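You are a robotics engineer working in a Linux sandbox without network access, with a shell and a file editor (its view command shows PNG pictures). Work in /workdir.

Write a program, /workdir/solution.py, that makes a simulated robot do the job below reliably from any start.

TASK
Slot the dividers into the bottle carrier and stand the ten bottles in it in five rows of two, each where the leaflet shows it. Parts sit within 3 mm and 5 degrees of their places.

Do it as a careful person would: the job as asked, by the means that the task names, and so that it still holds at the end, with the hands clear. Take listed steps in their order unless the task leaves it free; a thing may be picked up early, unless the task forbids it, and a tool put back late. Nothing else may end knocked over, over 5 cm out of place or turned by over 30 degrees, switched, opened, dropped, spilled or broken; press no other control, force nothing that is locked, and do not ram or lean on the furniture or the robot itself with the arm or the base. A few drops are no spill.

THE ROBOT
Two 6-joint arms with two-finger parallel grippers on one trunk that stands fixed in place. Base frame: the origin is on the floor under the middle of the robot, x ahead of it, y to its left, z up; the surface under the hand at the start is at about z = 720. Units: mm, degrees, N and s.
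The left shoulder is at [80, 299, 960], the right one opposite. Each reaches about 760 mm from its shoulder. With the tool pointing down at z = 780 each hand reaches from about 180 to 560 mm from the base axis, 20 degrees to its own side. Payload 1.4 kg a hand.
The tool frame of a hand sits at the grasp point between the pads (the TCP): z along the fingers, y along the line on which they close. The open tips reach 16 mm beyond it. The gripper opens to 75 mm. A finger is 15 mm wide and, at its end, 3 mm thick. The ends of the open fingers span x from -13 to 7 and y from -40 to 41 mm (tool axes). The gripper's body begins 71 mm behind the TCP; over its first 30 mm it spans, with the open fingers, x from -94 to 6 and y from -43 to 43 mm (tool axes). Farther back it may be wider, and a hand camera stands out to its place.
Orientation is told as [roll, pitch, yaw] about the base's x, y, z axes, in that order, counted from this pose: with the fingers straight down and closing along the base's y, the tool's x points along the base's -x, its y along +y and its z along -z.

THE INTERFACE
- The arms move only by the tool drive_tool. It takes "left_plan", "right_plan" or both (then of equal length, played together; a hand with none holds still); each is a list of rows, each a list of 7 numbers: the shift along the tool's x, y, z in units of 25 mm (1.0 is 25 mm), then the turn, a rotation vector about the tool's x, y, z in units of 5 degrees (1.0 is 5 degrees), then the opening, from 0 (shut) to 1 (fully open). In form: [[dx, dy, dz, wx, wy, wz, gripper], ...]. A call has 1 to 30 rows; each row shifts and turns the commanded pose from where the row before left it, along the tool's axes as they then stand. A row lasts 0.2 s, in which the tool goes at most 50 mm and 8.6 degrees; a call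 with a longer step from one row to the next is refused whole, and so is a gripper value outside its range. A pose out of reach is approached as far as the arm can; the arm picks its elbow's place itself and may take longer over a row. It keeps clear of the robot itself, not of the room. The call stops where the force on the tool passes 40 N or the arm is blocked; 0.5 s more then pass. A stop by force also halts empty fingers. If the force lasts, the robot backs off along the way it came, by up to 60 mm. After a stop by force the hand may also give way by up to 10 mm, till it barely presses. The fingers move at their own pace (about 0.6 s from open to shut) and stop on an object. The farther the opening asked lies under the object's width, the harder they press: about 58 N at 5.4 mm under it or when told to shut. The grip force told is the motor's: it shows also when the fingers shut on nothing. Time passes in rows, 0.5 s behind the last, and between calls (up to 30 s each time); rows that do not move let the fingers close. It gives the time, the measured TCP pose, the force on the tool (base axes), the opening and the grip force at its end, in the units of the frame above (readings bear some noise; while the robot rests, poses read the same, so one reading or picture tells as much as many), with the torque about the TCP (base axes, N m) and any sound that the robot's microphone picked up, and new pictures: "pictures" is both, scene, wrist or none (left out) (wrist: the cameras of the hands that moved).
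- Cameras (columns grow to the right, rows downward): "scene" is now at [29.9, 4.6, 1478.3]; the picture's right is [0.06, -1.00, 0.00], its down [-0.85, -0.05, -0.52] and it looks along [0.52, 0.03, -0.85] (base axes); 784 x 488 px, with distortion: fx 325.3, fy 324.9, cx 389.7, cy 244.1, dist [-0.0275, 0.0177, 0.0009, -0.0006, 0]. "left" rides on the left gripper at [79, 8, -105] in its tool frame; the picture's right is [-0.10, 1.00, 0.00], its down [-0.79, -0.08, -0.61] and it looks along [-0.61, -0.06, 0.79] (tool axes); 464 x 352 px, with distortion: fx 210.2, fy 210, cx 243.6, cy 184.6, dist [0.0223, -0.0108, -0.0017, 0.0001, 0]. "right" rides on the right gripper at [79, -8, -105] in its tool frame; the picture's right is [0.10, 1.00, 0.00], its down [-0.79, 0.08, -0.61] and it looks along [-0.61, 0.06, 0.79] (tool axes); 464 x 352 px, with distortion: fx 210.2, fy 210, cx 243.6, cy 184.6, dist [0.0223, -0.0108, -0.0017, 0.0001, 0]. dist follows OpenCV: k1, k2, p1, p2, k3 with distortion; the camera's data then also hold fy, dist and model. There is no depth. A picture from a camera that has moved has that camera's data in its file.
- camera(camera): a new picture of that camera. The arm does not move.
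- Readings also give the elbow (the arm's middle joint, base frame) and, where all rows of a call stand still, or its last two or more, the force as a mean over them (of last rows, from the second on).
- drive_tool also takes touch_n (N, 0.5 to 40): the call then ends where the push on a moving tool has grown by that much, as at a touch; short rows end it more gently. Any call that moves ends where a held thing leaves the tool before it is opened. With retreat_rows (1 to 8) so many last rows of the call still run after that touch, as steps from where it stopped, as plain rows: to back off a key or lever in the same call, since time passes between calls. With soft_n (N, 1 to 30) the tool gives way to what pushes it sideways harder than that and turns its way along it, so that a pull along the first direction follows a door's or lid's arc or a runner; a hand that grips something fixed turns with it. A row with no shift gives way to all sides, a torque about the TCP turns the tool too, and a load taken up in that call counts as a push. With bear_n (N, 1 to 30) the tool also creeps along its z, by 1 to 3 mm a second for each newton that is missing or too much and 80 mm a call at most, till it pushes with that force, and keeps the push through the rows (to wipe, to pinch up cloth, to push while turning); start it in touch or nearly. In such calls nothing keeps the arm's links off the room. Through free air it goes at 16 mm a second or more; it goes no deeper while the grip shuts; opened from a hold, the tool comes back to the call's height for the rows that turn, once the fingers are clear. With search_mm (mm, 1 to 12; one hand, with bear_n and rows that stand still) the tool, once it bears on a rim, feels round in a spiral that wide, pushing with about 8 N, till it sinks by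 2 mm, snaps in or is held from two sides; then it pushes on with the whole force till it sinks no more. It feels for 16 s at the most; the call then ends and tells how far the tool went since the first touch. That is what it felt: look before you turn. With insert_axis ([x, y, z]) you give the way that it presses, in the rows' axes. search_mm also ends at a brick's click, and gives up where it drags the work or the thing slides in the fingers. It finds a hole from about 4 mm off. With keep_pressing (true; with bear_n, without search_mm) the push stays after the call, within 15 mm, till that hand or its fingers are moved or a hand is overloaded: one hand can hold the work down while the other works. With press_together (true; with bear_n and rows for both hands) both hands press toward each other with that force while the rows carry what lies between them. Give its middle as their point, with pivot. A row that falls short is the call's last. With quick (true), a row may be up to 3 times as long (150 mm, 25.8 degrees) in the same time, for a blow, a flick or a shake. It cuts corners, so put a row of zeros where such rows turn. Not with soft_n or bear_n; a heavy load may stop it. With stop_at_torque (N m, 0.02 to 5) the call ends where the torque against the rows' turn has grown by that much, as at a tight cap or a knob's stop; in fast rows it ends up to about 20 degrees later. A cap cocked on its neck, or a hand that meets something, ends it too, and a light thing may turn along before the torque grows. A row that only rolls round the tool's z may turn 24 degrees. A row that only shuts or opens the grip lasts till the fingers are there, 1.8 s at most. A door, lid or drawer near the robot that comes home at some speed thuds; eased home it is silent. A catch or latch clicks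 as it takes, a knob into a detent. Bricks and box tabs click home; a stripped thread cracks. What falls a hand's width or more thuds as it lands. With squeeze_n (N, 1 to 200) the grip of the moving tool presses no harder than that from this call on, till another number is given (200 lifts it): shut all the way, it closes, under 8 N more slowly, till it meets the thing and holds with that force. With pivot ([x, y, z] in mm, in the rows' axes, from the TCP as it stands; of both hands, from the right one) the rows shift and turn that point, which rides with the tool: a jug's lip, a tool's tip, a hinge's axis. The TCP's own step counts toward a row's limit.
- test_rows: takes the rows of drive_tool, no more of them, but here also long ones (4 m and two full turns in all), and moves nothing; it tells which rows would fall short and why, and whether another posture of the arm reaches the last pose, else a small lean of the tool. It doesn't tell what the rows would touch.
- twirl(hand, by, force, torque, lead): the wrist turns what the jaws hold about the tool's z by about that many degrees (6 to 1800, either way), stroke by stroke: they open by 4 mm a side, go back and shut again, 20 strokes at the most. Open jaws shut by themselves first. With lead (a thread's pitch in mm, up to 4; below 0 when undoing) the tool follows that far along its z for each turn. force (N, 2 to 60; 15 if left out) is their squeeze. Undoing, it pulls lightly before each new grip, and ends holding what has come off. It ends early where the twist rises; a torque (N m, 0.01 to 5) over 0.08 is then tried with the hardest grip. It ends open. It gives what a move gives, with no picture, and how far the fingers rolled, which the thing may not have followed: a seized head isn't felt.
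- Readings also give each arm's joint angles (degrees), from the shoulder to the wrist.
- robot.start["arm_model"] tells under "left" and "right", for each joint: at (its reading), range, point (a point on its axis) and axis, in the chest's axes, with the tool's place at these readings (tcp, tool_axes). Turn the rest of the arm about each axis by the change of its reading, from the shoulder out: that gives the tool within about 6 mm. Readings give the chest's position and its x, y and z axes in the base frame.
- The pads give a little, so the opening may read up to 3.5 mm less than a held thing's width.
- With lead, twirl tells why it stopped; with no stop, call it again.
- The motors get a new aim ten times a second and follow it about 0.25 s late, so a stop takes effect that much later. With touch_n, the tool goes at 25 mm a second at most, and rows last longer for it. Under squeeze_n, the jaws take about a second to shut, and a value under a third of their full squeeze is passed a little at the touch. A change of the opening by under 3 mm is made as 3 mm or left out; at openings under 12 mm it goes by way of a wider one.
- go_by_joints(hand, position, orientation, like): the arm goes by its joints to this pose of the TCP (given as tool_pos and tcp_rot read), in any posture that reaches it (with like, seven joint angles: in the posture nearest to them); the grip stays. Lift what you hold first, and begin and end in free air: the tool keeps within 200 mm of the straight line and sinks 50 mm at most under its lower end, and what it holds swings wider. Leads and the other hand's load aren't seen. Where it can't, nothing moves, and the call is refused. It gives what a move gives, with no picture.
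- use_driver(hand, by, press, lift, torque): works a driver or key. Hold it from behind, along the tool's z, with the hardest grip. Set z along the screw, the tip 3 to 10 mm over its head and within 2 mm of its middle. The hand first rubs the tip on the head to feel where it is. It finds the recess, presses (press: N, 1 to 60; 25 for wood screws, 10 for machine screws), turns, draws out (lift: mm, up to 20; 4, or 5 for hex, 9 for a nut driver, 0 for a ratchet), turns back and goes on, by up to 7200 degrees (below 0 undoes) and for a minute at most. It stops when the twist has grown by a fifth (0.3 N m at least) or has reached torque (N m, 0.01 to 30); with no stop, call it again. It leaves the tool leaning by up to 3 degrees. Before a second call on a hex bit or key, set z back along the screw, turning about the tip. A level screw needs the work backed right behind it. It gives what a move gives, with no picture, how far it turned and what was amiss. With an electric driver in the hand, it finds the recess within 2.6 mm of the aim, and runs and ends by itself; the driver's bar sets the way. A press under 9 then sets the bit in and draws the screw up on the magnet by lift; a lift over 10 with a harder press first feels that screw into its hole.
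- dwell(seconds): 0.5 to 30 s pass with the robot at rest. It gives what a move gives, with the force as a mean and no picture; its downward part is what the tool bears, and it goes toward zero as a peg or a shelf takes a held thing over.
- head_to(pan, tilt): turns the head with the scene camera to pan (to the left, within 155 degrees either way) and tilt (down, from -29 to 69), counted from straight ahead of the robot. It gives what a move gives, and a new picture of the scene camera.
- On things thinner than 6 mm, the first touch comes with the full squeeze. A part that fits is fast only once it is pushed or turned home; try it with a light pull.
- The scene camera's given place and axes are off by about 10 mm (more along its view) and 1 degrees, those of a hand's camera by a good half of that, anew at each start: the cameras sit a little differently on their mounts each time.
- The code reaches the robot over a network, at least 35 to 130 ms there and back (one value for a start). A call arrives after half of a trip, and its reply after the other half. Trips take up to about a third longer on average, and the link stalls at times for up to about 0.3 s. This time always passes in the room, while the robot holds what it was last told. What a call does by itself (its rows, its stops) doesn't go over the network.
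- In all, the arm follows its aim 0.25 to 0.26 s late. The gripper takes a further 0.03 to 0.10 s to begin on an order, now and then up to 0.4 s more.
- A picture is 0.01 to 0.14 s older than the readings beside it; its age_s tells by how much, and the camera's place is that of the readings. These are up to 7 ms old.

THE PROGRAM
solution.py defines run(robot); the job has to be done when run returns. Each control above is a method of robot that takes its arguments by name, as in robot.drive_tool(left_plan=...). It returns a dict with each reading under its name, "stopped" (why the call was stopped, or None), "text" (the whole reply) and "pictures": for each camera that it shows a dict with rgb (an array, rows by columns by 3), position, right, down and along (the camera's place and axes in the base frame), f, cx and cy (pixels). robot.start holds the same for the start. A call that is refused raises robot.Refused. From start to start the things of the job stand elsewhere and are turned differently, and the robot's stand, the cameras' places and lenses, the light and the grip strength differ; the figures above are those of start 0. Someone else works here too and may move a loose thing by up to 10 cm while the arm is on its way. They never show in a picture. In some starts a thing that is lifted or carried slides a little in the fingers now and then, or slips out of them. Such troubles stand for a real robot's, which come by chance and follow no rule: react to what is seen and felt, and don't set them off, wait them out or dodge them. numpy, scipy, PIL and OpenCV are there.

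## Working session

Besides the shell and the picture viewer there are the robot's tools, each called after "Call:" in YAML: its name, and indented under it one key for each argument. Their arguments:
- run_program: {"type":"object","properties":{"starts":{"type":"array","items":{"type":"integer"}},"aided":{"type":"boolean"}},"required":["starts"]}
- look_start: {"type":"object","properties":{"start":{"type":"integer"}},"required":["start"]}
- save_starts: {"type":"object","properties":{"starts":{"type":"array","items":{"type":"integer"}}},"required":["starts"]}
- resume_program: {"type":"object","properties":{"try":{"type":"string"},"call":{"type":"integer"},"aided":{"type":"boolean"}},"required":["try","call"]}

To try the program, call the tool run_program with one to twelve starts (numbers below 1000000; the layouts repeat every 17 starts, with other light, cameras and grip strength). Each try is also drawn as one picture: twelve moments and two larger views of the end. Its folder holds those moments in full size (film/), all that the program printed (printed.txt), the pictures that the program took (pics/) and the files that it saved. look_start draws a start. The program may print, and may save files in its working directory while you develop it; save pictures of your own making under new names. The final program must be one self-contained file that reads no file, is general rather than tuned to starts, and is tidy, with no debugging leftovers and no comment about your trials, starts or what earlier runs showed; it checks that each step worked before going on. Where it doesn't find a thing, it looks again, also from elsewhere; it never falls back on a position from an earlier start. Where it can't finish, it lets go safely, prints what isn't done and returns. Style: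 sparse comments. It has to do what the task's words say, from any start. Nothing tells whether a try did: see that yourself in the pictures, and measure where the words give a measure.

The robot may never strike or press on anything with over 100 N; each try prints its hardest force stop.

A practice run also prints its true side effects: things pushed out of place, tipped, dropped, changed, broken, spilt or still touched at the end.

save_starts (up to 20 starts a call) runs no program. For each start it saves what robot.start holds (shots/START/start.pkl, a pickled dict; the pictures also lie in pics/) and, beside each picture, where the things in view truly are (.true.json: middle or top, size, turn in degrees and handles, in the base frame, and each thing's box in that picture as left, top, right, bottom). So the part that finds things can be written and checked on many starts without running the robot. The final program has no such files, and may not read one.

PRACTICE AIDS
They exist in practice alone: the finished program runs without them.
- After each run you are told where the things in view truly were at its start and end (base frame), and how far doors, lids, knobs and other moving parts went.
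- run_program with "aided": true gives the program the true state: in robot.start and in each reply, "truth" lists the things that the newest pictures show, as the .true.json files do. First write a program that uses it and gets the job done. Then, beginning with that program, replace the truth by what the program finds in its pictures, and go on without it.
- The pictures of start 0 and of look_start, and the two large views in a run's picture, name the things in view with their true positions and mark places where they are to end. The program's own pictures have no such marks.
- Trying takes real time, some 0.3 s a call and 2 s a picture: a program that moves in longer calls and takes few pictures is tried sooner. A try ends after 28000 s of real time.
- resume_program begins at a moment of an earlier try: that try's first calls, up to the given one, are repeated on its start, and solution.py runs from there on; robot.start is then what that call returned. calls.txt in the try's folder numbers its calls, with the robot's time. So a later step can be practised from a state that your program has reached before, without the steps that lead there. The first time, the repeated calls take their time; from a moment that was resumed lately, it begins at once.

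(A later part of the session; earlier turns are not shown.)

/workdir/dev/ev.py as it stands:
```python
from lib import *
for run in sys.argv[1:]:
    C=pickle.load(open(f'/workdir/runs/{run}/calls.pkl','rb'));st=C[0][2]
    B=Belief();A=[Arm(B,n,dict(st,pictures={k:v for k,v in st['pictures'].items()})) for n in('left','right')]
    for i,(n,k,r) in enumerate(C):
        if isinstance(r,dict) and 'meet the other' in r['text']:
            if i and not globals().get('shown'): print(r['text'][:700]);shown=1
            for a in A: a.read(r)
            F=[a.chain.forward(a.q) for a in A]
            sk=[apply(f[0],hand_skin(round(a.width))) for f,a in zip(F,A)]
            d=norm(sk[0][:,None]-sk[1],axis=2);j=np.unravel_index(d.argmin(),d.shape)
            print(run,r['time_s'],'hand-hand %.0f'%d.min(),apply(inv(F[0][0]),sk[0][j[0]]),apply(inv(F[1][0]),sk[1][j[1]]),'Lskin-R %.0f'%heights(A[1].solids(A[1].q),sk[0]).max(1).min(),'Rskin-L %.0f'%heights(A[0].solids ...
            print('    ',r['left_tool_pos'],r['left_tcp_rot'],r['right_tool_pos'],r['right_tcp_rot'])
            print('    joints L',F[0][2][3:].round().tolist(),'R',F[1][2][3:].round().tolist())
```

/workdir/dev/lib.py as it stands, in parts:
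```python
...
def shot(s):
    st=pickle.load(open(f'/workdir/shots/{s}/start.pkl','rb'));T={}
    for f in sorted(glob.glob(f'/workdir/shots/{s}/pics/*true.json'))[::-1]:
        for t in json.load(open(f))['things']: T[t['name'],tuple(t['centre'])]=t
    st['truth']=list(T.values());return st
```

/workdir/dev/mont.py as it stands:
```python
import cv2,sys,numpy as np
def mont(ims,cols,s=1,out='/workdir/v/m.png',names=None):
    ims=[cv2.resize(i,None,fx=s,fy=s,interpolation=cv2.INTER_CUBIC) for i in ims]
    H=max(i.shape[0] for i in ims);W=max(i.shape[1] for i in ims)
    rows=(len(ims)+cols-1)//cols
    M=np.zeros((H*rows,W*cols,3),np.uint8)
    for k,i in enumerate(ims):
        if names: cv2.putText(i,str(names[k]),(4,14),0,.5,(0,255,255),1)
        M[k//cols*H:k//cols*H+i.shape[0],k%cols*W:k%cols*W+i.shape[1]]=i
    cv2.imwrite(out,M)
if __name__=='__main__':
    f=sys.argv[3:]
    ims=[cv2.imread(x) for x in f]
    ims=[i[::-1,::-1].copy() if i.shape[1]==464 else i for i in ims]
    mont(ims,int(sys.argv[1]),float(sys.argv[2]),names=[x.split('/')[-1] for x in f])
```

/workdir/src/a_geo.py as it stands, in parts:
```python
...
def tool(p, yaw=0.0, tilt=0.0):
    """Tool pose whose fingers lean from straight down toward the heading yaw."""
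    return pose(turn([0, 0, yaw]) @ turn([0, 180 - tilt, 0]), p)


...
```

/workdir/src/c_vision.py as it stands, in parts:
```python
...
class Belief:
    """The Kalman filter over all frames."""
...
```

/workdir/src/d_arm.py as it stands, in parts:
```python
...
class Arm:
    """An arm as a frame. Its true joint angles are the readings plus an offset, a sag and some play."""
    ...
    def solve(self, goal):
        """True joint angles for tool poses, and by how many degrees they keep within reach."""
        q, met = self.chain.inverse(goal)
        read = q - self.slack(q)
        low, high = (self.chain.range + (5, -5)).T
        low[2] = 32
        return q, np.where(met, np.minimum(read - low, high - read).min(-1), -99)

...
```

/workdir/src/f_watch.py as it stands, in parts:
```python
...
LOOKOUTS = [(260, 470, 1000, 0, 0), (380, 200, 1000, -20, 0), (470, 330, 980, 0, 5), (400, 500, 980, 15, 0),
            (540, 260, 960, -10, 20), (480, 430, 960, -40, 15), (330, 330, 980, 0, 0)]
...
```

```bash
cd /workdir/dev; python ev2.py 012_start18 012_start21 012_start27 012_start29 012_start25 | cut -c1-420 | awk '{k=$1} c[k]++<2' ; python ev.py 012_start18 012_start27 012_start29| grep -A2 -E "^012" | awk 'NR<4 || (NR>21 && NR<28)'; python - <<'EOF'
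from lib import *
st=shot(0);a=Arm(Belief(),'left',st);print(a.chain.range.T)
for x,y,z,yaw,tilt in LOOKOUTS: print(a.solve(tool((x,y,z),yaw,tilt)))
EOF
```

```text
012_start18 736.9 row 3 of 12 short 5.0 [35. 35. 35. 36. 36.] (1, 8) rm can: row 3 (row 3: the arm would meet the other arm; short by 5.0 mm and 0.0 degrees)
012_start18 762.3 row 4 of 8 short 9.0 [45. 45. 45. 46. 46.] (1, 8) rm can: row 4 (row 4: the arm would meet the other arm; short by 9.0 mm and 1.0 degrees)
012_start21 799.1 row 9 of 13 short 6.0 [40. 39. 37. 36. 35.] (2, 8) rm can: row 9 (row 9: the arm would meet the other arm; short by 6.0 mm and 0.0 degrees)
012_start21 824.2 row 7 of 12 short 5.0 [42. 40. 39. 38. 37.] (2, 8) rm can: row 7 (row 7: the arm would meet the other arm; short by 5.0 mm and 0.0 degrees)
012_start27 713.9 row 24 of 26 short 6.0 [50. 43. 38. 38. 43.] (1, 8) rm can: row 24 (row 24: the arm would meet the other arm; short by 6.0 mm and 1.0 degrees)
012_start29 845.8 row 22 of 26 short 8.0 [52. 51. 49. 44. 41.] (1, 8) rm can: row 22 (row 22: the arm would meet the other arm; short by 8.0 mm and 2.0 degrees)
012_start29 864.7 row 2 of 5 short 13.0 [52. 45. 42. 42.] (1, 8) rm can: row 2 (row 2: the arm would meet the other arm; short by 13.0 mm and 3.0 degrees)
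[(11, '012_start25', 1376.9, (8, 8)), (16, '012_start27', 954.9, (8, 8)), (23, '012_start29', 445.2, (8, 8)), (23, '012_start29', 449.5, (8, 8)), (24, '012_start18', 534.5, (8, 8)), (25, '012_start27', 541.6, (8, 8)), (26, '012_start29', 452.6, (8, 8)), (27, '012_start18', 541.2, (8, 8)), (27, '012_start18', 559.6, (8, 8)), (27, '012_start29', 580.6, (9, 8)), (28, '012_start21', 676.5, (3, 8)), (28, '012_start25', 72
012_start18 736.9 hand-hand 170 [-94. -50. -62.] [ -44.     32.64 -200.  ] Lskin-R 34 Rskin-L 127
     [338.1, -103.2, 1015.9] [-3.9, -42.2, -8.5] [592.7, -123.3, 955.4] [-3.4, -40.5, 71.1]
    joints L [[244.0, -46.0, 1232.0], [278.0, -110.0, 1189.0], [285.0, -86.0, 1142.0]] R [[526.0, -198.0, 1176.0], [594.0, -183.0, 1128.0], [569.0, -170.0, 1083.0]]
012_start27 713.9 hand-hand 158 [-94. -50. -62.] [ -44.     32.64 -200.  ] Lskin-R 43 Rskin-L 118
     [328.9, -85.1, 1027.0] [-2.1, -41.3, -8.9] [593.0, -111.5, 959.4] [-1.1, -42.3, 54.2]
    joints L [[237.0, -35.0, 1245.0], [270.0, -98.0, 1200.0], [277.0, -72.0, 1154.0]] R [[502.0, -185.0, 1172.0], [575.0, -166.0, 1135.0], [559.0, -155.0, 1086.0]]
012_start29 845.8 hand-hand 149 [-94. -50. -62.] [ -44.     32.64 -200.  ] Lskin-R 56 Rskin-L 111
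     [328.1, -111.4, 1009.0] [-5.2, -41.9, -6.8] [571.4, -155.8, 964.4] [-2.3, -41.2, 56.8]
    joints L [[236.0, -53.0, 1225.0], [268.0, -118.0, 1182.0], [276.0, -93.0, 1135.0]] R [[485.0, -223.0, 1181.0], [557.0, -210.0, 1140.0], [538.0, -197.0, 1092.0]]
[[-148.  -88.    2.  -88.    2. -118.]
 [ 173.  118.  175.   88.  178.  118.]]
(array([-34.86,   5.64,  94.11,  80.25,  90.01, -34.85]), array(2.71))
(array([17.64, 24.71, 69.79, 85.49, 90.  , -2.36]), array(-2.55))
(array([-3.92, 39.87, 49.97, 85.17, 89.66, -3.9 ]), array(-2.15))
(array([-28.93,  40.75,  49.12,  88.  ,  90.  , -13.92]), array(-99.))
(array([ 4.57, 40.72, 53.71, 65.65, 88.15, -5.09]), array(17.59))
(array([-17.26,  37.06,  58.8 ,  75.89,  77.43, -56.34]), array(7.2))
(array([-5.47,  9.45, 94.32, 76.23, 90.  , -5.47]), array(6.72))
```

```bash
cd /workdir && wc -l src/*.py && cat src/a_geo.py src/b_models.py
```

```text
  107 src/a_geo.py
  185 src/b_models.py
  354 src/c_vision.py
  179 src/d_arm.py
  173 src/e_move.py
  145 src/f_watch.py
  118 src/g_plan.py
  210 src/h_hand.py
  160 src/i_job.py
   55 src/z_dbg.py
 1686 total
"""Slots the dividers into the bottle carrier and stands the ten bottles in it as the leaflet shows.

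One Kalman filter holds the cameras' mounts, the arms' joint errors and the pose of every thing.
It is fed by matching the things' model edges in the pictures. Units: mm, degrees, N.
"""
from collections import Counter, namedtuple
from contextlib import suppress
from functools import cache, cached_property
from itertools import product

import cv2
import numpy as np
from scipy.linalg import block_diag
from scipy.spatial import ConvexHull
from scipy.spatial.transform import Rotation

TABLE = 720.0
DEG = np.pi / 180
UP = np.array([0.0, 0.0, 1.0])
norm = np.linalg.norm


# ---------------------------------------------------------------- geometry

def turn(vector):
    vector = np.asarray(vector, float)
    return Rotation.from_rotvec(vector.reshape(-1, 3) * DEG).as_matrix().reshape(vector.shape + (3,))


def turn_of(R):
    return Rotation.from_matrix(R.reshape(-1, 3, 3)).as_rotvec().reshape(R.shape[:-1]) / DEG


def pose(R=np.eye(3), p=(0, 0, 0)):
    p = np.asarray(p, float)
    T = np.zeros(np.broadcast_shapes(R.shape[:-2], p.shape[:-1]) + (4, 4))
    T[..., :3, :3], T[..., :3, 3], T[..., 3, 3] = R, p, 1
    return T


def shift(x=0.0, y=0.0, z=0.0):
    return pose(p=(x, y, z))


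def spin(yaw):
    return pose(turn(np.multiply.outer(yaw, UP)))


def tool(p, yaw=0.0, tilt=0.0):
    """Tool pose whose fingers lean from straight down toward the heading yaw."""
    return pose(turn([0, 0, yaw]) @ turn([0, 180 - tilt, 0]), p)


def inv(T):
    return np.linalg.inv(T)


def apply(T, points):
    return np.asarray(points, float) @ np.swapaxes(T[..., :3, :3], -1, -2) + (
        T[:3, 3] if T.ndim == 2 else T[..., None, :3, 3])


def unit(v):
    return v / np.maximum(norm(v, axis=-1, keepdims=True), 1e-9)


def twists(axes, points):
    """Columns of (speed at the origin, spin) for one degree about each axis through its point."""
    return np.hstack([np.cross(points, axes), axes]).T * DEG


def box(x, y, z):
    return np.array(list(product(x, y, z)), float)


def prism(radius, z0, z1, x=0.0):
    a = np.arange(12) * 30 * DEG
    return np.array([(x + 1.02 * radius * np.cos(t), 1.02 * radius * np.sin(t), z) for z in (z0, z1) for t in a])


def solids_of(hulls):
    """Convex solids as rows of 14 planes; a plane is negative on its inner side."""
    return np.array([np.resize(np.unique(ConvexHull(h).equations.round(5), axis=0), (14, 4)) for h in hulls])


def skin_of(hulls, step):
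    """Points spread along the edges of convex solids."""
    points = []
    for h in hulls:
        pairs = {tuple(sorted(p)) for s in ConvexHull(h).simplices for p in (s[:2], s[1:], s[::2])}
        points += [np.linspace(h[i], h[j], int(norm(h[i] - h[j]) / step) + 2) for i, j in sorted(pairs)]
    points = np.vstack(hulls + points)
    return points[np.unique((points / (0.7 * step)).round(), axis=0, return_index=True)[1]]


def heights(solids, points):
    flat = solids.reshape(-1, 4).astype(np.float32)
    return (flat[:, :3] @ points.T.astype(np.float32) + flat[:, 3:]).reshape(len(solids), 14, len(points))


def hidden(solids, eye, points, grow):
    """Which points lie behind one of the solids, grown by that much, as seen from the eye."""
    a, b = heights(solids, points) - grow, heights(solids, eye[None]) - grow
    t = a / np.where(a == b, 1e-9, a - b)
    enter = np.where(a > 0, np.where(b > 0, 2, t), 0).max(1)
    leave = np.where((a <= 0) & (b > 0), t, 1).min(1)
    return (enter < leave).any(0)


# ---------------------------------------------------------------- shapes

# Outlines of the left hand's shut fingers as its camera sees them: finger, start, end.
FINGER_EDGES = np.array([
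    (-1, 6.02, -2.21, 12.78, 6.11, -6.91, -13.61), (-1, 6.54, -6.59, -13.27, 6.35, -23.74, -53.66),
    (-1, 6.13, -23.97, -53.61, 4.58, -25.31, -61.58), (-1, 0.62, -24.46, -61.11, -45.72, -24.76, -60.82),
    (-1, -58.16, -2.81, -42.8, -10.19, 0.33, 10.54), (-1, -9.28, -0.31, 13.47, -0.47, -0.15, 16.38),
    (1, 5.95, 6.96, -14.25, 6.03, 2.19, 11.8), (1, 5.93, 22.22, -49.63, 6.39, 7.03, -14.37),
    (1, 3.49, 23.92, -70.18, 3.44, 23.98, -55.5), (1, -40.31, 24.92, -67.6, -1.45, 24.8, -67.75),
    (1, -8.55, -1.02, 10.35, -51.39, 1.7, -36.75), (1, 6.04, -11.97, -63.13, 6.11, -32.77, -63.2),
    (1, 0.65, -0.61, 15.28, -8.08, -0.74, 10.96)])
FINGER_TIP = np.vstack([box((0,), (0, 2.5), (16.3,)), box((6, -10), (0, 2.6), (13,)), box((6, -33), (0, 7), (-14,))])
FINGER_ROOT = np.vstack([box((6, -33), (0, 7), (-14,)), box((6, -70), (0, 24.5), (-53, -68))])
HAND_BODY = [box((-94, 6), (-50, 50), (-62, -88)), prism(32, -88, -200, -44)]
HAND_CAMERA = [box((-15, 80), (-12, 12), (-114, -136)), box((77, 112), (-25, 25), (-106, -142))]
HAND_BALLS = np.array([(-44, 0, -190), (-44, 0, -135), (-44, 0, -75), (-20, 0, -25), (0, 0, 0), (45, 0, -125), (95, 0, -124)])
BALL_RADII = np.array([40, 45, 68, 52, 42, 25, 35] + [45] * 6)
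LINK = solids_of([prism(45, -30, 290)])


def hand_hulls(width):
    fingers = [(part + (0, width / 2, 0)) * (1, s, 1) for s in (-1, 1) for part in (FINGER_TIP, FINGER_ROOT)]
    return fingers + HAND_BODY + HAND_CAMERA


class Shape:
    """Edges are rows of: start, end, direction of the brighter side."""
    round = False
    spins = (0, 180)
    width, weight = 5.0, 0.35

    def __init__(self, hulls, edges=(), colour=None, paint=(), grips=()):
        self.solids, self.skin = solids_of(hulls), skin_of(hulls, 22)
        self.height = self.skin[:, 2].max()
        self.middle = UP * self.height / 2
        self.lines = np.array([list(e) + [(0, 0, 0)] * (5 - len(e)) for e in edges], float)
        self.colour, self.paint, self.grips = colour, np.array(paint, float), np.array(grips)

    def edges(self, eye):
        """An edge that comes with its two faces' normals counts only where it is an outline."""
        facing = ((eye - self.lines[:, :1]) * self.lines[:, 3:]).sum(2)
        return self.lines[facing.prod(1) <= 0, :3]

    def hides(self, eye, points):
        return hidden(self.solids, eye, points, -0.3)

    def painted(self, eye):
        return self.paint[~self.hides(eye, self.paint)]


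class Bottle(Shape):
    round = True
    spins = range(0, 360, 10)

    def __init__(self, profile, seams, neck, weight, colour):
        self.profile = np.array([(0, 0)] + profile + [(0, profile[-1][1] + 0.01)], float)
        self.seams, self.weight = np.array(seams, float).reshape(-1, 3), weight
        r, z = self.profile.T
        self.radius, self.width = r.max(), 2 * self.radius_at(neck + 8)
        self.shoulder = z[r > self.radius - 3].max()
        hulls = [prism(self.radius, 0, min(self.shoulder + 3, z[-1]))]
        if z[-1] > self.shoulder + 3:
            hulls.append(prism(r[z > self.shoulder + 2].max(), self.shoulder, z[-1]))
        hands = [tool((-3, 0, 0), 0, tilt) for tilt in range(-56, 71, 7)]
        super().__init__(hulls, colour=colour, grips=[shift(z=neck - apply(T, FINGER_TIP)[:, 2].min()) @ T for T in hands])

    def radius_at(self, z):
        return np.interp(z, self.profile[:, 1], self.profile[:, 0])

    def edges(self, eye):
        def ring(rz, a):
            return np.stack([rz[:, 0] * np.cos(a), rz[:, 0] * np.sin(a), rz[:, 1]], 1)

        p, far, toward = self.profile, norm(eye[:2]) + 1e-6, np.arctan2(eye[1], eye[0])
        dr, dz = np.diff(p, axis=0).T
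        limit = (p[:-1, 0] + dr / np.maximum(dz, 1e-6) * (eye[2] - p[:-1, 1])) / far
        side = np.flatnonzero(abs(limit) < 1)
        half = np.arccos(limit[side])
        lines = [(ring(p[side], toward + s * half), ring(p[side + 1], toward + s * half)) for s in (-1, 1)]
        a = np.arange(48) * 7.5 * DEG
        seen = np.cos(a) > limit[:, None]
        rim = (seen[:-1] != seen[1:]) & (dr[:-1] * dz[1:] > dz[:-1] * dr[1:])[:, None]
        i, k = np.nonzero(rim)
        lines.append([ring(p[i + 1], toward + a[k] + s * 3.75 * DEG) for s in (-1, 1)])
        lines = [np.stack([u, v, 0 * u], 1) for u, v in lines]
        for seam in self.seams:
            face = min(np.searchsorted(p[:, 1], seam[1]), len(seen)) - 1
            shown = seen[face] & (np.cos(a) > 0.45) & (seen[-1] | (seam[1] < self.height - 3))
            angles = toward + a[seen[-1] if seam[1] >= self.height else shown]
            u, v = (ring(np.tile(seam, (len(angles), 1)), angles + s * 3.75 * DEG) for s in (-1, 1))
            lines.append(np.stack([u, v, 0 * u + seam[2] * UP], 1))
        return np.vstack(lines)

    def hides(self, eye, points):
        ray = points[:, None] + unit(eye - points)[:, None] * np.arange(3, 150, 4.0)[:, None]
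        return (norm(ray[..., :2], axis=2) < self.radius_at(ray[..., 2]) - 0.3).any(1)

    def painted(self, eye):
        a, z = np.meshgrid(np.arctan2(eye[1], eye[0]) + np.linspace(-0.8, 0.8, 4), np.linspace(15, self.shoulder - 6, 8))
        r = self.radius_at(z)
        return np.stack([r * np.cos(a), r * np.sin(a), z], 2).reshape(-1, 3)


def tint(red, blue, brightness, gloss=0.0):
    """Mean and spread of the logarithms of red over green, blue over green and brightness."""
    return (red, blue, brightness), (0.055 + gloss + 0.1 * abs(red), 0.055 + gloss + 0.15 * abs(blue), 0.33)


FLOOR, WALL, HANDLE = 10.0, 69.0, 101.1
GROOVES = (91.5, 30.5, -30.5, -91.5)
ANY = (0, 0, 0)


def carrier_shape():
    """x points away from the labelled wall, y along the carrier."""
    edges = [((-70.2, -21, 15.7), (-70.2, 21, 15.7), UP), ((-70.2, -21, 62), (-70.2, 21, 62), -UP)]
    hulls = [box((-69.4, 69.4), (-160, 160), (-8, FLOOR)), box((-3.5, 3.5), (-159, 159), (2, 38.7))]
    stops = (153,) + GROOVES + (-153,)
    for s in (-1, 1):
        x, y = np.array([s, 0, 0]), np.array([0, s, 0])
        hulls += [box((60.2 * s, 69.6 * s), (-160, 160), (2, WALL)), box((-69.6, 69.6), (150.3 * s, 159.7 * s), (2, 61)),
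                  box((-69.6, 69.6), (151.8 * s, 158.5 * s), (85.5, HANDLE))]
        edges += [((69.9 * s, -147, 68.7), (69.9 * s, 147, 68.7), -x), ((3.5 * s, -147, 38.7), (3.5 * s, 147, 38.7), -x),
                  ((69.4 * s, -157, 2.2), (69.4 * s, 157, 2.2)), ((-67, 160.5 * s, 2.2), (67, 160.5 * s, 2.2)),
                  ((-70.2, 23.1 * s, 17), (-70.2, 23.1 * s, 60), -y)]
        edges += [((60.2 * s, a - 8, 69.2), (60.2 * s, b + 8, 69.2), x) for a, b in zip(stops, stops[1:])]
        for t in (-1, 1):
            face, bar = (155 + 4.7 * t) * s, (155.15 + 3.35 * t) * s
            hulls.append(box((42.3 * t, 69.6 * t), (150.3 * s, 159.7 * s), (2, 85.5)))
            edges += [((-65, bar, HANDLE), (65, bar, HANDLE), ANY, t * y, UP),
                      ((-40, bar, 85.5), (40, bar, 85.5), ANY, t * y, -UP), ((-40, face, 61), (40, face, 61)),
                      ((-42.3, face, 63), (-42.3, face, 80)), ((42.3, face, 63), (42.3, face, 80)),
                      ((69.6 * t, 160 * s, 3), (69.6 * t, 160 * s, 81), ANY, (t, 0, 0), y),
                      ((69.6 * t, 150.2 * s, 72), (69.6 * t, 150.2 * s, 83), ANY, (t, 0, 0), -y)]
            edges += [((60 * s, g + 3.3 * t, 14), (60 * s, g + 3.3 * t, 60), (0, t, 0)) for g in GROOVES]
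    return Shape(hulls, edges, tint(0.28, -0.4, 0), box((-65, 65), (-122, -61, 0, 61, 122), (WALL,)))


def divider_shape():
    """x points along the divider, whose origin is the middle of its foot."""
    edges = []
    for s in (-1, 1):
        y = 2.4 * s
        edges += [((-57, y, 71), (57, y, 71), (0, -s, 0)), ((62 * s, -1, 70.9), (62 * s, 1, 70.9), ANY, (s, 0, 0), UP)]
        for t in (-1, 1):
            edges += [((63.3 * t, y, 8), (63.3 * t, y, 66), ANY, (t, 0, 0), (0, s, 0)), ((10 * t, y, -0.8), (56 * t, y, -0.8)),
                      ((5 * t, y, 6), (5 * t, y, 28), ANY, (-t, 0, 0), (0, s, 0))]
    paint = np.vstack([box((-48, -24, 0, 24, 48), (-2.4, 2.4), (42, 60)), box((-48, -24, 0, 24, 48), (0,), (71,))])
    grips = [tool((x, 0, 61), 0, tilt) for x in (0, -20, -40) for tilt in range(0, 71, 5)]
    return Shape([box((-63.3, 63.3), (-2.4, 2.4), (0, 71))], edges, tint(0.22, -0.38, -0.1), paint, grips)


CARRIER, DIVIDER = carrier_shape(), divider_shape()

# A bottle: profile as (radius, height), seams as (radius, height, brighter side), how low to grip, weight, colour.
WAISTED = ([(24, 0), (24.6, 3.6), (24.5, 27.3), (21.4, 57.4), (22.7, 72), (24.9, 95.2), (24, 102.7), (16, 123.6),
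            (19.4, 124.2), (19.3, 146.8), (18.5, 148.1)], [(18.6, 147.9, 0)], 124, 1.8)
FLASK = ([(22.8, 0), (23.3, 2.9), (23.4, 150.4), (22.5, 151.4)], [(23.4, 125.4, 1), (23.6, 123.5, -1), (19.8, 151.8, 0)],
         126, 2.65)
BOTTLES = {
    "black": Bottle([(22.5, 0), (25.3, 1.9), (25.6, 41.2), (24.6, 48), (24.4, 66.4), (25.5, 72.5), (25.9, 92.9),
                     (24.9, 100.8), (15.6, 115.4), (18.9, 117.1), (18.8, 136.5), (11.9, 137.6), (11.9, 153.1),
                     (10.9, 154.1)], [], 116, 1.8, tint(0.06, -0.13, -1.22, 0.04)),
    "pink": Bottle([(22.2, 0), (26, 2.9), (26, 93.5), (24.6, 96.3), (24.3, 117.9), (23.2, 119.3), (19, 119.6),
                    (16.9, 126.7), (11, 132.4), (3.5, 135)], [], 99, 0.85, tint(0.28, -0.06, 0)),
    "green": Bottle(*WAISTED, tint(-0.44, -0.93, -0.45, 0.03)),
    "blue": Bottle([(23, 0), (24.8, 2.8), (25, 95.1), (24.5, 99.1), (24.3, 115.5), (22.8, 117.1), (13, 117.3),
                    (12.8, 129.4), (9.6, 134.8), (3.2, 138.1)], [], 97, 1.8, tint(-0.22, 0.24, -0.25)),
    "coral": Bottle(*FLASK, tint(0.78, 0.01, 0)),
    "lilac": Bottle(*WAISTED, tint(0.12, 0.14, -0.35)),
    "purple": Bottle(*FLASK, tint(0.5, 0.58, -0.55)),
    "white": Bottle([(20.9, 0), (23.9, 2.5), (24, 115.8), (24.5, 119), (24.3, 148), (23, 149.5)], [(24.8, 117.6, 1)],
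                    125, 2.1, tint(0, -0.04, -0.05)),
    "yellow": Bottle([(21.1, 0), (24.3, 1.5), (24.9, 99.8), (21.9, 104), (21.8, 120.7), (21.1, 121.2)], [(21.7, 120.8, 0)],
                     106, 1.65, tint(0.08, -0.83, -0.25)),
    "grey": Bottle([(24.3, 0), (24.8, 3.9), (25.3, 100), (25.2, 124.2), (24, 125.2)], [(25.6, 101.4, 1)],
                   104, 1.65, tint(-0.07, 0.03, -0.55)),
}

# The leaflet's steps: the bottles of each pair of cells, at the back and at the labelled wall.
LEAFLET = (("black", "pink"), ("green", "blue"), ("coral", "lilac"), ("purple", "white"), ("yellow", "grey"))
CELLS = {name: shift(x, 122 - 61 * i, FLOOR) for i, pair in enumerate(LEAFLET) for name, x in zip(pair, (32, -31.5))}
SLOTS = [shift(0, y, FLOOR) for y in GROOVES]
```

```bash
cd /workdir && cat src/c_vision.py
```

```text
# ---------------------------------------------------------------- seeing

SEEN, SWELL = 0.42, 0.8


class View:
    """One picture and the frame of the camera that took it."""

    def __init__(self, picture, camera):
        self.picture, self.camera, self.rgb = picture, camera, np.asarray(picture["rgb"])
        self.size = np.array(self.rgb.shape[1::-1])

    @cached_property
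    def light(self):
        return cv2.GaussianBlur((self.rgb.astype(np.float32) / 255) ** 2.2 + 0.01, (0, 0), 0.6)

    @cached_property
    def gradients(self):
        """Slopes of brightness and of two hues, taken in linear light so that blur does not shift an edge."""
        around = cv2.GaussianBlur(self.light, (0, 0), 6)
        balance = around.mean(2, keepdims=True) / around
        mix = np.float32([[0.33, 0.9, 0.45], [0.34, -0.9, 0.45], [0.33, 0, -0.9]])
        return [cv2.Scharr(self.light, -1, *order) * balance @ mix for order in ((1, 0), (0, 1))]

    @cached_property
    def gain(self):
        return 0.8 / cv2.GaussianBlur(self.light.mean(2), (0, 0), 1.5)

    @cached_property
    def colours(self):
        image = np.log(cv2.GaussianBlur(self.rgb.astype(np.float32), (0, 0), 0.8) + 12)
        r, g, b = np.moveaxis(image, 2, 0)
        return np.dstack([r - g, b - g, image.max(2) - np.log(140)])

    @cached_property
    def edge_maps(self):
        """For each of twelve directions, how near a pixel lies to an edge across that direction."""
        gx, gy = (cv2.GaussianBlur(g, (0, 0), 0.7) for g in self.gradients)
        maps = []
        for a in np.arange(12) * 15 * DEG:
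            c, s = float(np.cos(a)), float(np.sin(a))
            across, along = norm(gx * c + gy * s, axis=2), norm(gy * c - gx * s, axis=2)
            sides = [cv2.warpAffine(across, np.float32([[1, 0, k * c], [0, 1, k * s]]), across.shape[::-1]) for k in (-1, 1)]
            ridge = edge_strength(across, along, self.gain) * (across >= np.maximum(*sides))
            maps.append(cv2.GaussianBlur(cv2.dilate(ridge, np.ones((3, 3))), (0, 0), 0.9))
        return np.array(maps)

    def project(self, points):
        p, local = self.picture, apply(inv(self.camera.pose), points)
        depth = np.maximum(local[..., 2], 1)
        x, y = local[..., 0] / depth, local[..., 1] / depth
        r = np.minimum(x * x + y * y, 3)
        k1, k2, p1, p2, k3 = p.get("dist", (0,) * 5)
        s = 1 + r * (k1 + r * (k2 + r * k3))
        u, v = np.clip(x, -2, 2), np.clip(y, -2, 2)
        return np.stack([p["f"] * (x * s + 2 * p1 * u * v + p2 * (r + 2 * u * u)) + p["cx"],
                         p.get("fy", p["f"]) * (y * s + 2 * p2 * u * v + p1 * (r + 2 * v * v)) + p["cy"]], -1)

    def inside(self, uv):
        return ((uv > 3) & (uv < self.size - 4)).all(-1)

    def pixels(self, uv):
        uv = np.clip(uv + 0.5, 0, self.size - 1).astype(int)
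        return uv[..., 1], uv[..., 0]

    def likeness(self, uv, colour):
        off = (self.colours[self.pixels(uv)] - colour[0]) / colour[1]
        return 1 / (1 + ((off ** 2).sum(-1) / 9) ** 2)

    def spread(self, lines, eye, step):
        """Points about step pixels apart on the edges, with their tangents and brighter sides."""
        a, b, bright = np.moveaxis(lines, 1, 0)
        ends = np.r_[0, np.cumsum(norm(unit(a - eye) - unit(b - eye), axis=1) * self.picture["f"] / step + 1e-9)]
        at = np.interp(np.arange(0.5, ends[-1]), ends, np.arange(len(ends)))
        i = at.astype(int)
        near, far = (at - i) * norm(a - eye, axis=1)[i], (i + 1 - at) * norm(b - eye, axis=1)[i]
        return a[i] + (b - a)[i] * (near / (near + far))[:, None], unit(b - a)[i], bright[i]

    def trace(self, points, tangents, bright, swell=0):
        """Pixels, normals and polarities of edge points, and their motion along the normal for a twist and a swell."""
        uv = self.project(points)
        slope = (self.project(points[:, None] + 0.01 * np.eye(3)) - uv[:, None]) * 100
        t = unit((slope * tangents[:, :, None]).sum(1))
        normals = np.stack([t[:, 1], -t[:, 0]], 1)
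        d = (slope * normals[:, None]).sum(2)
        return uv, normals, np.sign((d * bright).sum(1)), np.c_[d, np.cross(points, d), (d * swell).sum(1)]

    def candidates(self, uv, normals, polarity, reach):
        """Offsets and strengths of the clearest edges along each normal."""
        s = np.arange(-reach - 0.5, reach + 0.51, 0.5)
        n, t = normals[:, None], normals[:, None, ::-1] * (-1, 1)
        grids = [(uv[:, None] + s[:, None] * n + o * t).astype(np.float32) for o in (-1.5, 0, 1.5)]
        gx, gy = (sum(cv2.remap(g, m, None, cv2.INTER_CUBIC) for m in grids) / 3 for g in self.gradients)
        signed = gx * n[..., :1] + gy * n[..., 1:]
        across, along = norm(signed, axis=2), norm(gx * t[..., :1] + gy * t[..., 1:], axis=2)
        a, b, c = across[:, :-2], across[:, 1:-1], across[:, 2:]
        peak = (b > a) & (b >= c) & (signed[:, 1:-1, 0] * polarity[:, None] >= 0)
        strength = peak * edge_strength(across, along, cv2.remap(self.gain, grids[1], None, cv2.INTER_LINEAR))[:, 1:-1]
        offset = peak * (s[1:-1] + 0.25 * (a - c) / np.minimum(a - 2 * b + c, -1e-6))
        best = np.argsort(-strength, 1)[:, :3 + min(reach // 6, 4)]
        return np.take_along_axis(offset, best, 1), np.take_along_axis(strength, best, 1)


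def edge_strength(across, along, gain):
    e = (gain * np.maximum(across - 1.5 * along, 0)) ** 2
    return e / (e + 4)


def assign(expected, offsets, strengths, sigma):
    """Soft choice among edge candidates: offset, weight and log likelihood of each point."""
    w = strengths * np.exp(-0.5 * np.minimum(((offsets - expected[..., None]) / sigma) ** 2, 60))
    total = w.sum(-1)
    return (w * offsets).sum(-1) / (total + 1e-12), total / (total + 0.15), np.log1p(total / 0.15)


def best_match(A, offsets, strengths, weight, wide):
    """The likeliest motion A z of the edge points, for z drawn from a unit normal."""
    A, offsets, strengths, weight = (np.float32(v) for v in (A, offsets, strengths, weight))
    z = np.float32(np.random.default_rng(0).normal(size=(300 if wide > 8 else 60 if wide else 1, A.shape[1])))
    z[0] = 0
    sigmas = (4, 3, 3) * (wide > 8) + (2, 2, 1.5) * (wide > 0) + (1.3, 1, 0.8, 0.7, 0.7)
    for i, sigma in enumerate(sigmas):
        m, w, gain = assign(z @ A.T, offsets, strengths, sigma)
        keep = np.argsort(0.5 * (z * z).sum(1) - gain @ weight)[:max(6, int(len(z) * (0.6 if i else 1)))]
        w = w[keep] * weight / sigma ** 2
        z = np.linalg.solve((A.T * w[:, None]) @ A + np.eye(len(A.T), dtype="f"), ((w * m[keep]) @ A)[..., None])[..., 0]
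    return A @ z[0]


class Frame:
    """An uncertain pose relative to a parent; its errors are mm and degrees in its own axes."""

    def __init__(self, belief, local, parent=None):
        self.belief, self.local, self.parent = belief, local, parent
        self.slot = belief.add(self, 6)

    @property
    def pose(self):
        return self.parent.pose @ self.local if self.parent else self.local

    @property
    def at(self):
        return self.pose[:3, 3]

    def correct(self, error):
        self.local = self.local @ pose(turn(error[3:]), error[:3])

    def motion(self):
        M = self.parent.motion() if self.parent else np.zeros((6, len(self.belief.cov)))
        R = self.pose[:3, :3]
        M[:, self.slot] = np.hstack([np.vstack([R, 0 * R]), twists(R.T, self.at)])
        return M

    def loosen(self, spread, axes=None, anew=False):
        """Adds doubt, given along the frame's own axes or those of another pose."""
        R = np.eye(3) if axes is None else self.pose[:3, :3].T @ axes[:3, :3]
        self.belief.loosen(self.slot, np.kron(np.eye(2), R) * spread, anew)

    def put(self, T, parent, spread, axes=np.eye(4)):
        self.parent, self.local = parent, inv(parent.pose) @ T if parent else T
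        self.loosen(spread, axes, anew=True)


class Thing(Frame):
    def __init__(self, belief, name, shape):
        super().__init__(belief, np.eye(4))
        self.name, self.shape, self.known = name, shape, False

    def motion(self):
        M = super().motion()
        if self.shape.round:
            M[:, self.slot.stop - 1] = 0
        return M

    @property
    def middle(self):
        return apply(self.pose, self.shape.middle)

    def solids(self):
        return self.shape.solids @ inv(self.pose)


class Belief:
    """The Kalman filter over all frames."""

    def __init__(self):
        self.frames, self.cov, self.things, self.arms = [], np.zeros((0, 0)), [], []

    def add(self, frame, size):
        self.frames.append(frame)
        self.cov = np.pad(self.cov, (0, size))
        return slice(len(self.cov) - size, len(self.cov))

    def loosen(self, slot, root, anew=False):
        if anew:
            self.cov[slot] = self.cov[:, slot] = 0
        self.cov[slot, slot] += root @ root.T

    def save(self):
        return [f.local for f in self.frames], self.cov.copy()

    def restore(self, saved, error=None):
        self.cov = saved[1].copy()
        for frame, local in zip(self.frames, saved[0]):
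            frame.local = local
            if error is not None:
                frame.correct(error[frame.slot])

    def screens(self, thing, view, riders=True):
        """Solids that may hide the thing in that view; riders are the things that stand in it."""
        others = [t for t in self.things if t.known and t is not thing and (riders or t.parent is not thing)]
        return np.vstack([t.solids() for t in others] +
                         [a.solids()[:6 if a.camera is view.camera else None] for a in self.arms])

    def outline(self, shape, T, view, screens, step=4):
        """The edge points in sight. Shading makes a round thing look thicker or thinner: that is its swell."""
        eye = apply(inv(T), view.camera.at)
        local, tangents, bright = view.spread(shape.edges(eye), eye, step)
        points = apply(T, local)
        ok = view.inside(view.project(points))
        ok[ok] = ~shape.hides(eye, local[ok]) & ~hidden(screens, view.camera.at, points[ok], 2)
        swell = SWELL * shape.round * unit(local * (1, 1, 0))
        return points[ok], *(v[ok] @ T[:3, :3].T for v in (tangents, bright, swell))

    def match(self, pairs, trace, fresh=False, trust=1.0):
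        """Iterated update from the edges that trace(frame, view) expects. Gives their number and the share found."""
        saved, error = self.save(), np.zeros(len(self.cov))
        for attempt in range(4):
            parts = [(frame, view, *trace(frame, view)) for frame, view in pairs]
            parts = [p for p in parts if len(p[2]) >= 6]
            if not parts:
                self.restore(saved)
                return 0, 0.0
            J = np.vstack([d[:, :6] @ (frame.motion() - view.camera.motion()) for frame, view, _, _, _, d in parts])
            weight = np.concatenate([np.full(len(p[2]), min(0.5, 40 / len(p[2]))) for p in parts])
            used = np.flatnonzero(abs(J).max(0) > 1e-9)
            values, vectors = np.linalg.eigh(self.cov[np.ix_(used, used)])
            A = J[:, used] @ vectors * np.sqrt(abs(values))
            A = A @ np.linalg.eigh(A.T @ A)[1][:, -14:]
            doubt = 0 if attempt else float(np.percentile(norm(A, axis=1), 80))
            doubt *= doubt > 1
            found = [view.candidates(uv, n, sign, int(min(4 + 2.5 * doubt, 50))) for _, view, uv, n, sign, _ in parts]
            offsets, strengths = (np.vstack(c) for c in zip(*found))
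            moved = best_match(A, offsets, strengths, weight, doubt)
            m, w, _ = assign(moved, offsets, strengths, 0.7)
            if fresh and not attempt:
                pairs[0][0].loosen((60, 60, 0, 0, 0, 20), np.eye(4))
                saved = self.save()
            swells = block_diag(*(p[5][:, 6:] for p in parts))
            JW, SW = (M.T * (trust * w * weight / 0.5 ** 2) for M in (J, swells))
            JW -= JW @ swells @ np.linalg.solve(np.eye(len(parts)) + SW @ swells, SW)
            cov = np.linalg.solve(np.eye(len(error)) + self.cov @ (JW @ J), self.cov)
            error = cov @ (JW @ (m + J @ error))
            self.restore(saved, error)
            if abs(moved).max() < 1.5:
                break
        self.cov = (cov + cov.T) / 2
        return len(w), float(np.average(w, weights=weight))

    def tracer(self, pairs, step=4):
        screens = {pair: self.screens(*pair) for pair in pairs}
        return lambda thing, view: view.trace(*self.outline(thing.shape, thing.pose, view, screens[thing, view], step))

    def locate(self, view):
        """Roughly places a hand's camera by all things at once. Tells whether the view can be trusted."""
        pairs = [(t, view) for t in self.things if t.known and t.parent not in self.arms]
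        trace, saved, arm = self.tracer(pairs, 6), self.save(), view.camera.parent
        for doubt, need in ((0, 0.55), (1.2, 0.62)):
            arm.doubt(doubt)
            count, share = self.match(pairs, trace, trust=0.1)
            log('    locate', arm.name, doubt, count, share) if share < 0.62 or doubt else 0 #dbg
            if count >= 40 and share >= need:
                arm.calibrated = True
                return True
            self.restore(saved)
        return arm.calibrated

    def colour_share(self, thing, views):
        likeness = []
        for view in views:
            points = apply(thing.pose, thing.shape.painted(apply(inv(thing.pose), view.camera.at)))
            uv = view.project(points)
            ok = view.inside(uv) & ~hidden(self.screens(thing, view), view.camera.at, points, 2)
            likeness += list(view.likeness(uv[ok], thing.shape.colour))
        return np.mean(likeness) if len(likeness) > 3 else 0.7

    def fit(self, thing, views, fresh=False):
        """Updates the thing if the pictures show it about where it is believed to be.

        Gives the quality of the match, or None if too little of the thing is in sight."""
        saved, pairs = self.save(), [(thing, view) for view in views]
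        count, share = self.match(pairs, self.tracer(pairs), fresh)
        quality = share * min(1.0, (0.3 if fresh else 0.45) + self.colour_share(thing, views)) if count >= 15 else None
        if (quality or 0) < SEEN:
            self.restore(saved)
        return quality

    def scan(self, thing, views, stances, centre, reach):
        """The best poses of the thing, in one of the stances, within reach (in x and y) of the centre."""
        shape, screens, found = thing.shape, [self.screens(thing, v, riders=False) for v in views], []
        grid = box(np.arange(-38, 40, 4), np.arange(-38, 40, 4), (0,))
        tiles = box(*(c + 80 * (np.arange(n) - (n - 1) / 2) for c, n in zip(centre, np.ceil(np.divide(reach, 40)))), (0,))
        for tile, stance in product(tiles, stances):
            T, paint = pose(p=tile) @ stance, []
            for view, screen in zip(views, screens):
                if view.inside(view.project(T[:3, 3] + box((-60, 60), (-60, 60), (0, 80)))).any():
                    points = apply(T, shape.painted(apply(inv(T), view.camera.at)))
                    points = points[view.inside(view.project(points)) & ~hidden(screen, view.camera.at, points, 0)]
                    paint.append(view.likeness(view.project(grid[:, None] + points), shape.colour))
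            paint = np.hstack(paint + [np.zeros((len(grid), 1))]).mean(1)
            moves, paint = grid[paint > 0.5], paint[paint > 0.5]
            if not len(moves):
                continue
            edges = [np.zeros((len(moves), 6))]
            for view, screen in zip(views, screens):
                points, tangents, bright, _ = self.outline(shape, T, view, screen, 10 if shape is CARRIER else 5)
                normals = view.trace(points, tangents, bright)[1]
                sector = (np.arctan2(normals[:, 1], normals[:, 0]) / DEG / 15).round().astype(int) % 12
                edges.append(view.edge_maps[(sector, *view.pixels(view.project(moves[:, None] + points)))])
            score = np.hstack(edges).mean(1) * np.minimum(1, 0.2 + paint)
            while score.max() > 0.3:
                found.append((score.max(), pose(p=moves[score.argmax()]) @ T))
                score[norm(moves - moves[score.argmax()], axis=1) < 25] = 0
        best = []
        for _, T in sorted(found, key=lambda f: -f[0]):
            if len(best) < 8 and all(norm(T[:3, 3] - other[:3, 3]) > 14 for other in best):
                best.append(T)
        return best

    def choose(self, thing, views, poses, spread, need=0.5, parent=None):
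        """Fits the thing from each of the poses and keeps the best match, if that is good enough."""
        saved, before, best = self.save(), thing.parent, (need, None)
        for T in poses:
            thing.put(T, parent, spread)
            quality = self.fit(thing, views, fresh=parent is None) or 0
            if quality > best[0] and not self.overlaps(thing):
                best = quality, self.save()
            self.restore(saved)
        if best[1] is None:
            thing.parent = before
            return 0
        self.restore(best[1])
        thing.known = True
        return best[0]

    def overlaps(self, thing):
        points = apply(thing.pose, thing.shape.skin)
        for other in self.things:
            if other.known and other is not thing:
                if norm(other.middle - thing.middle) < 20 or heights(other.solids(), points).max(1).min() < -5.5:
                    return True
        return False
```

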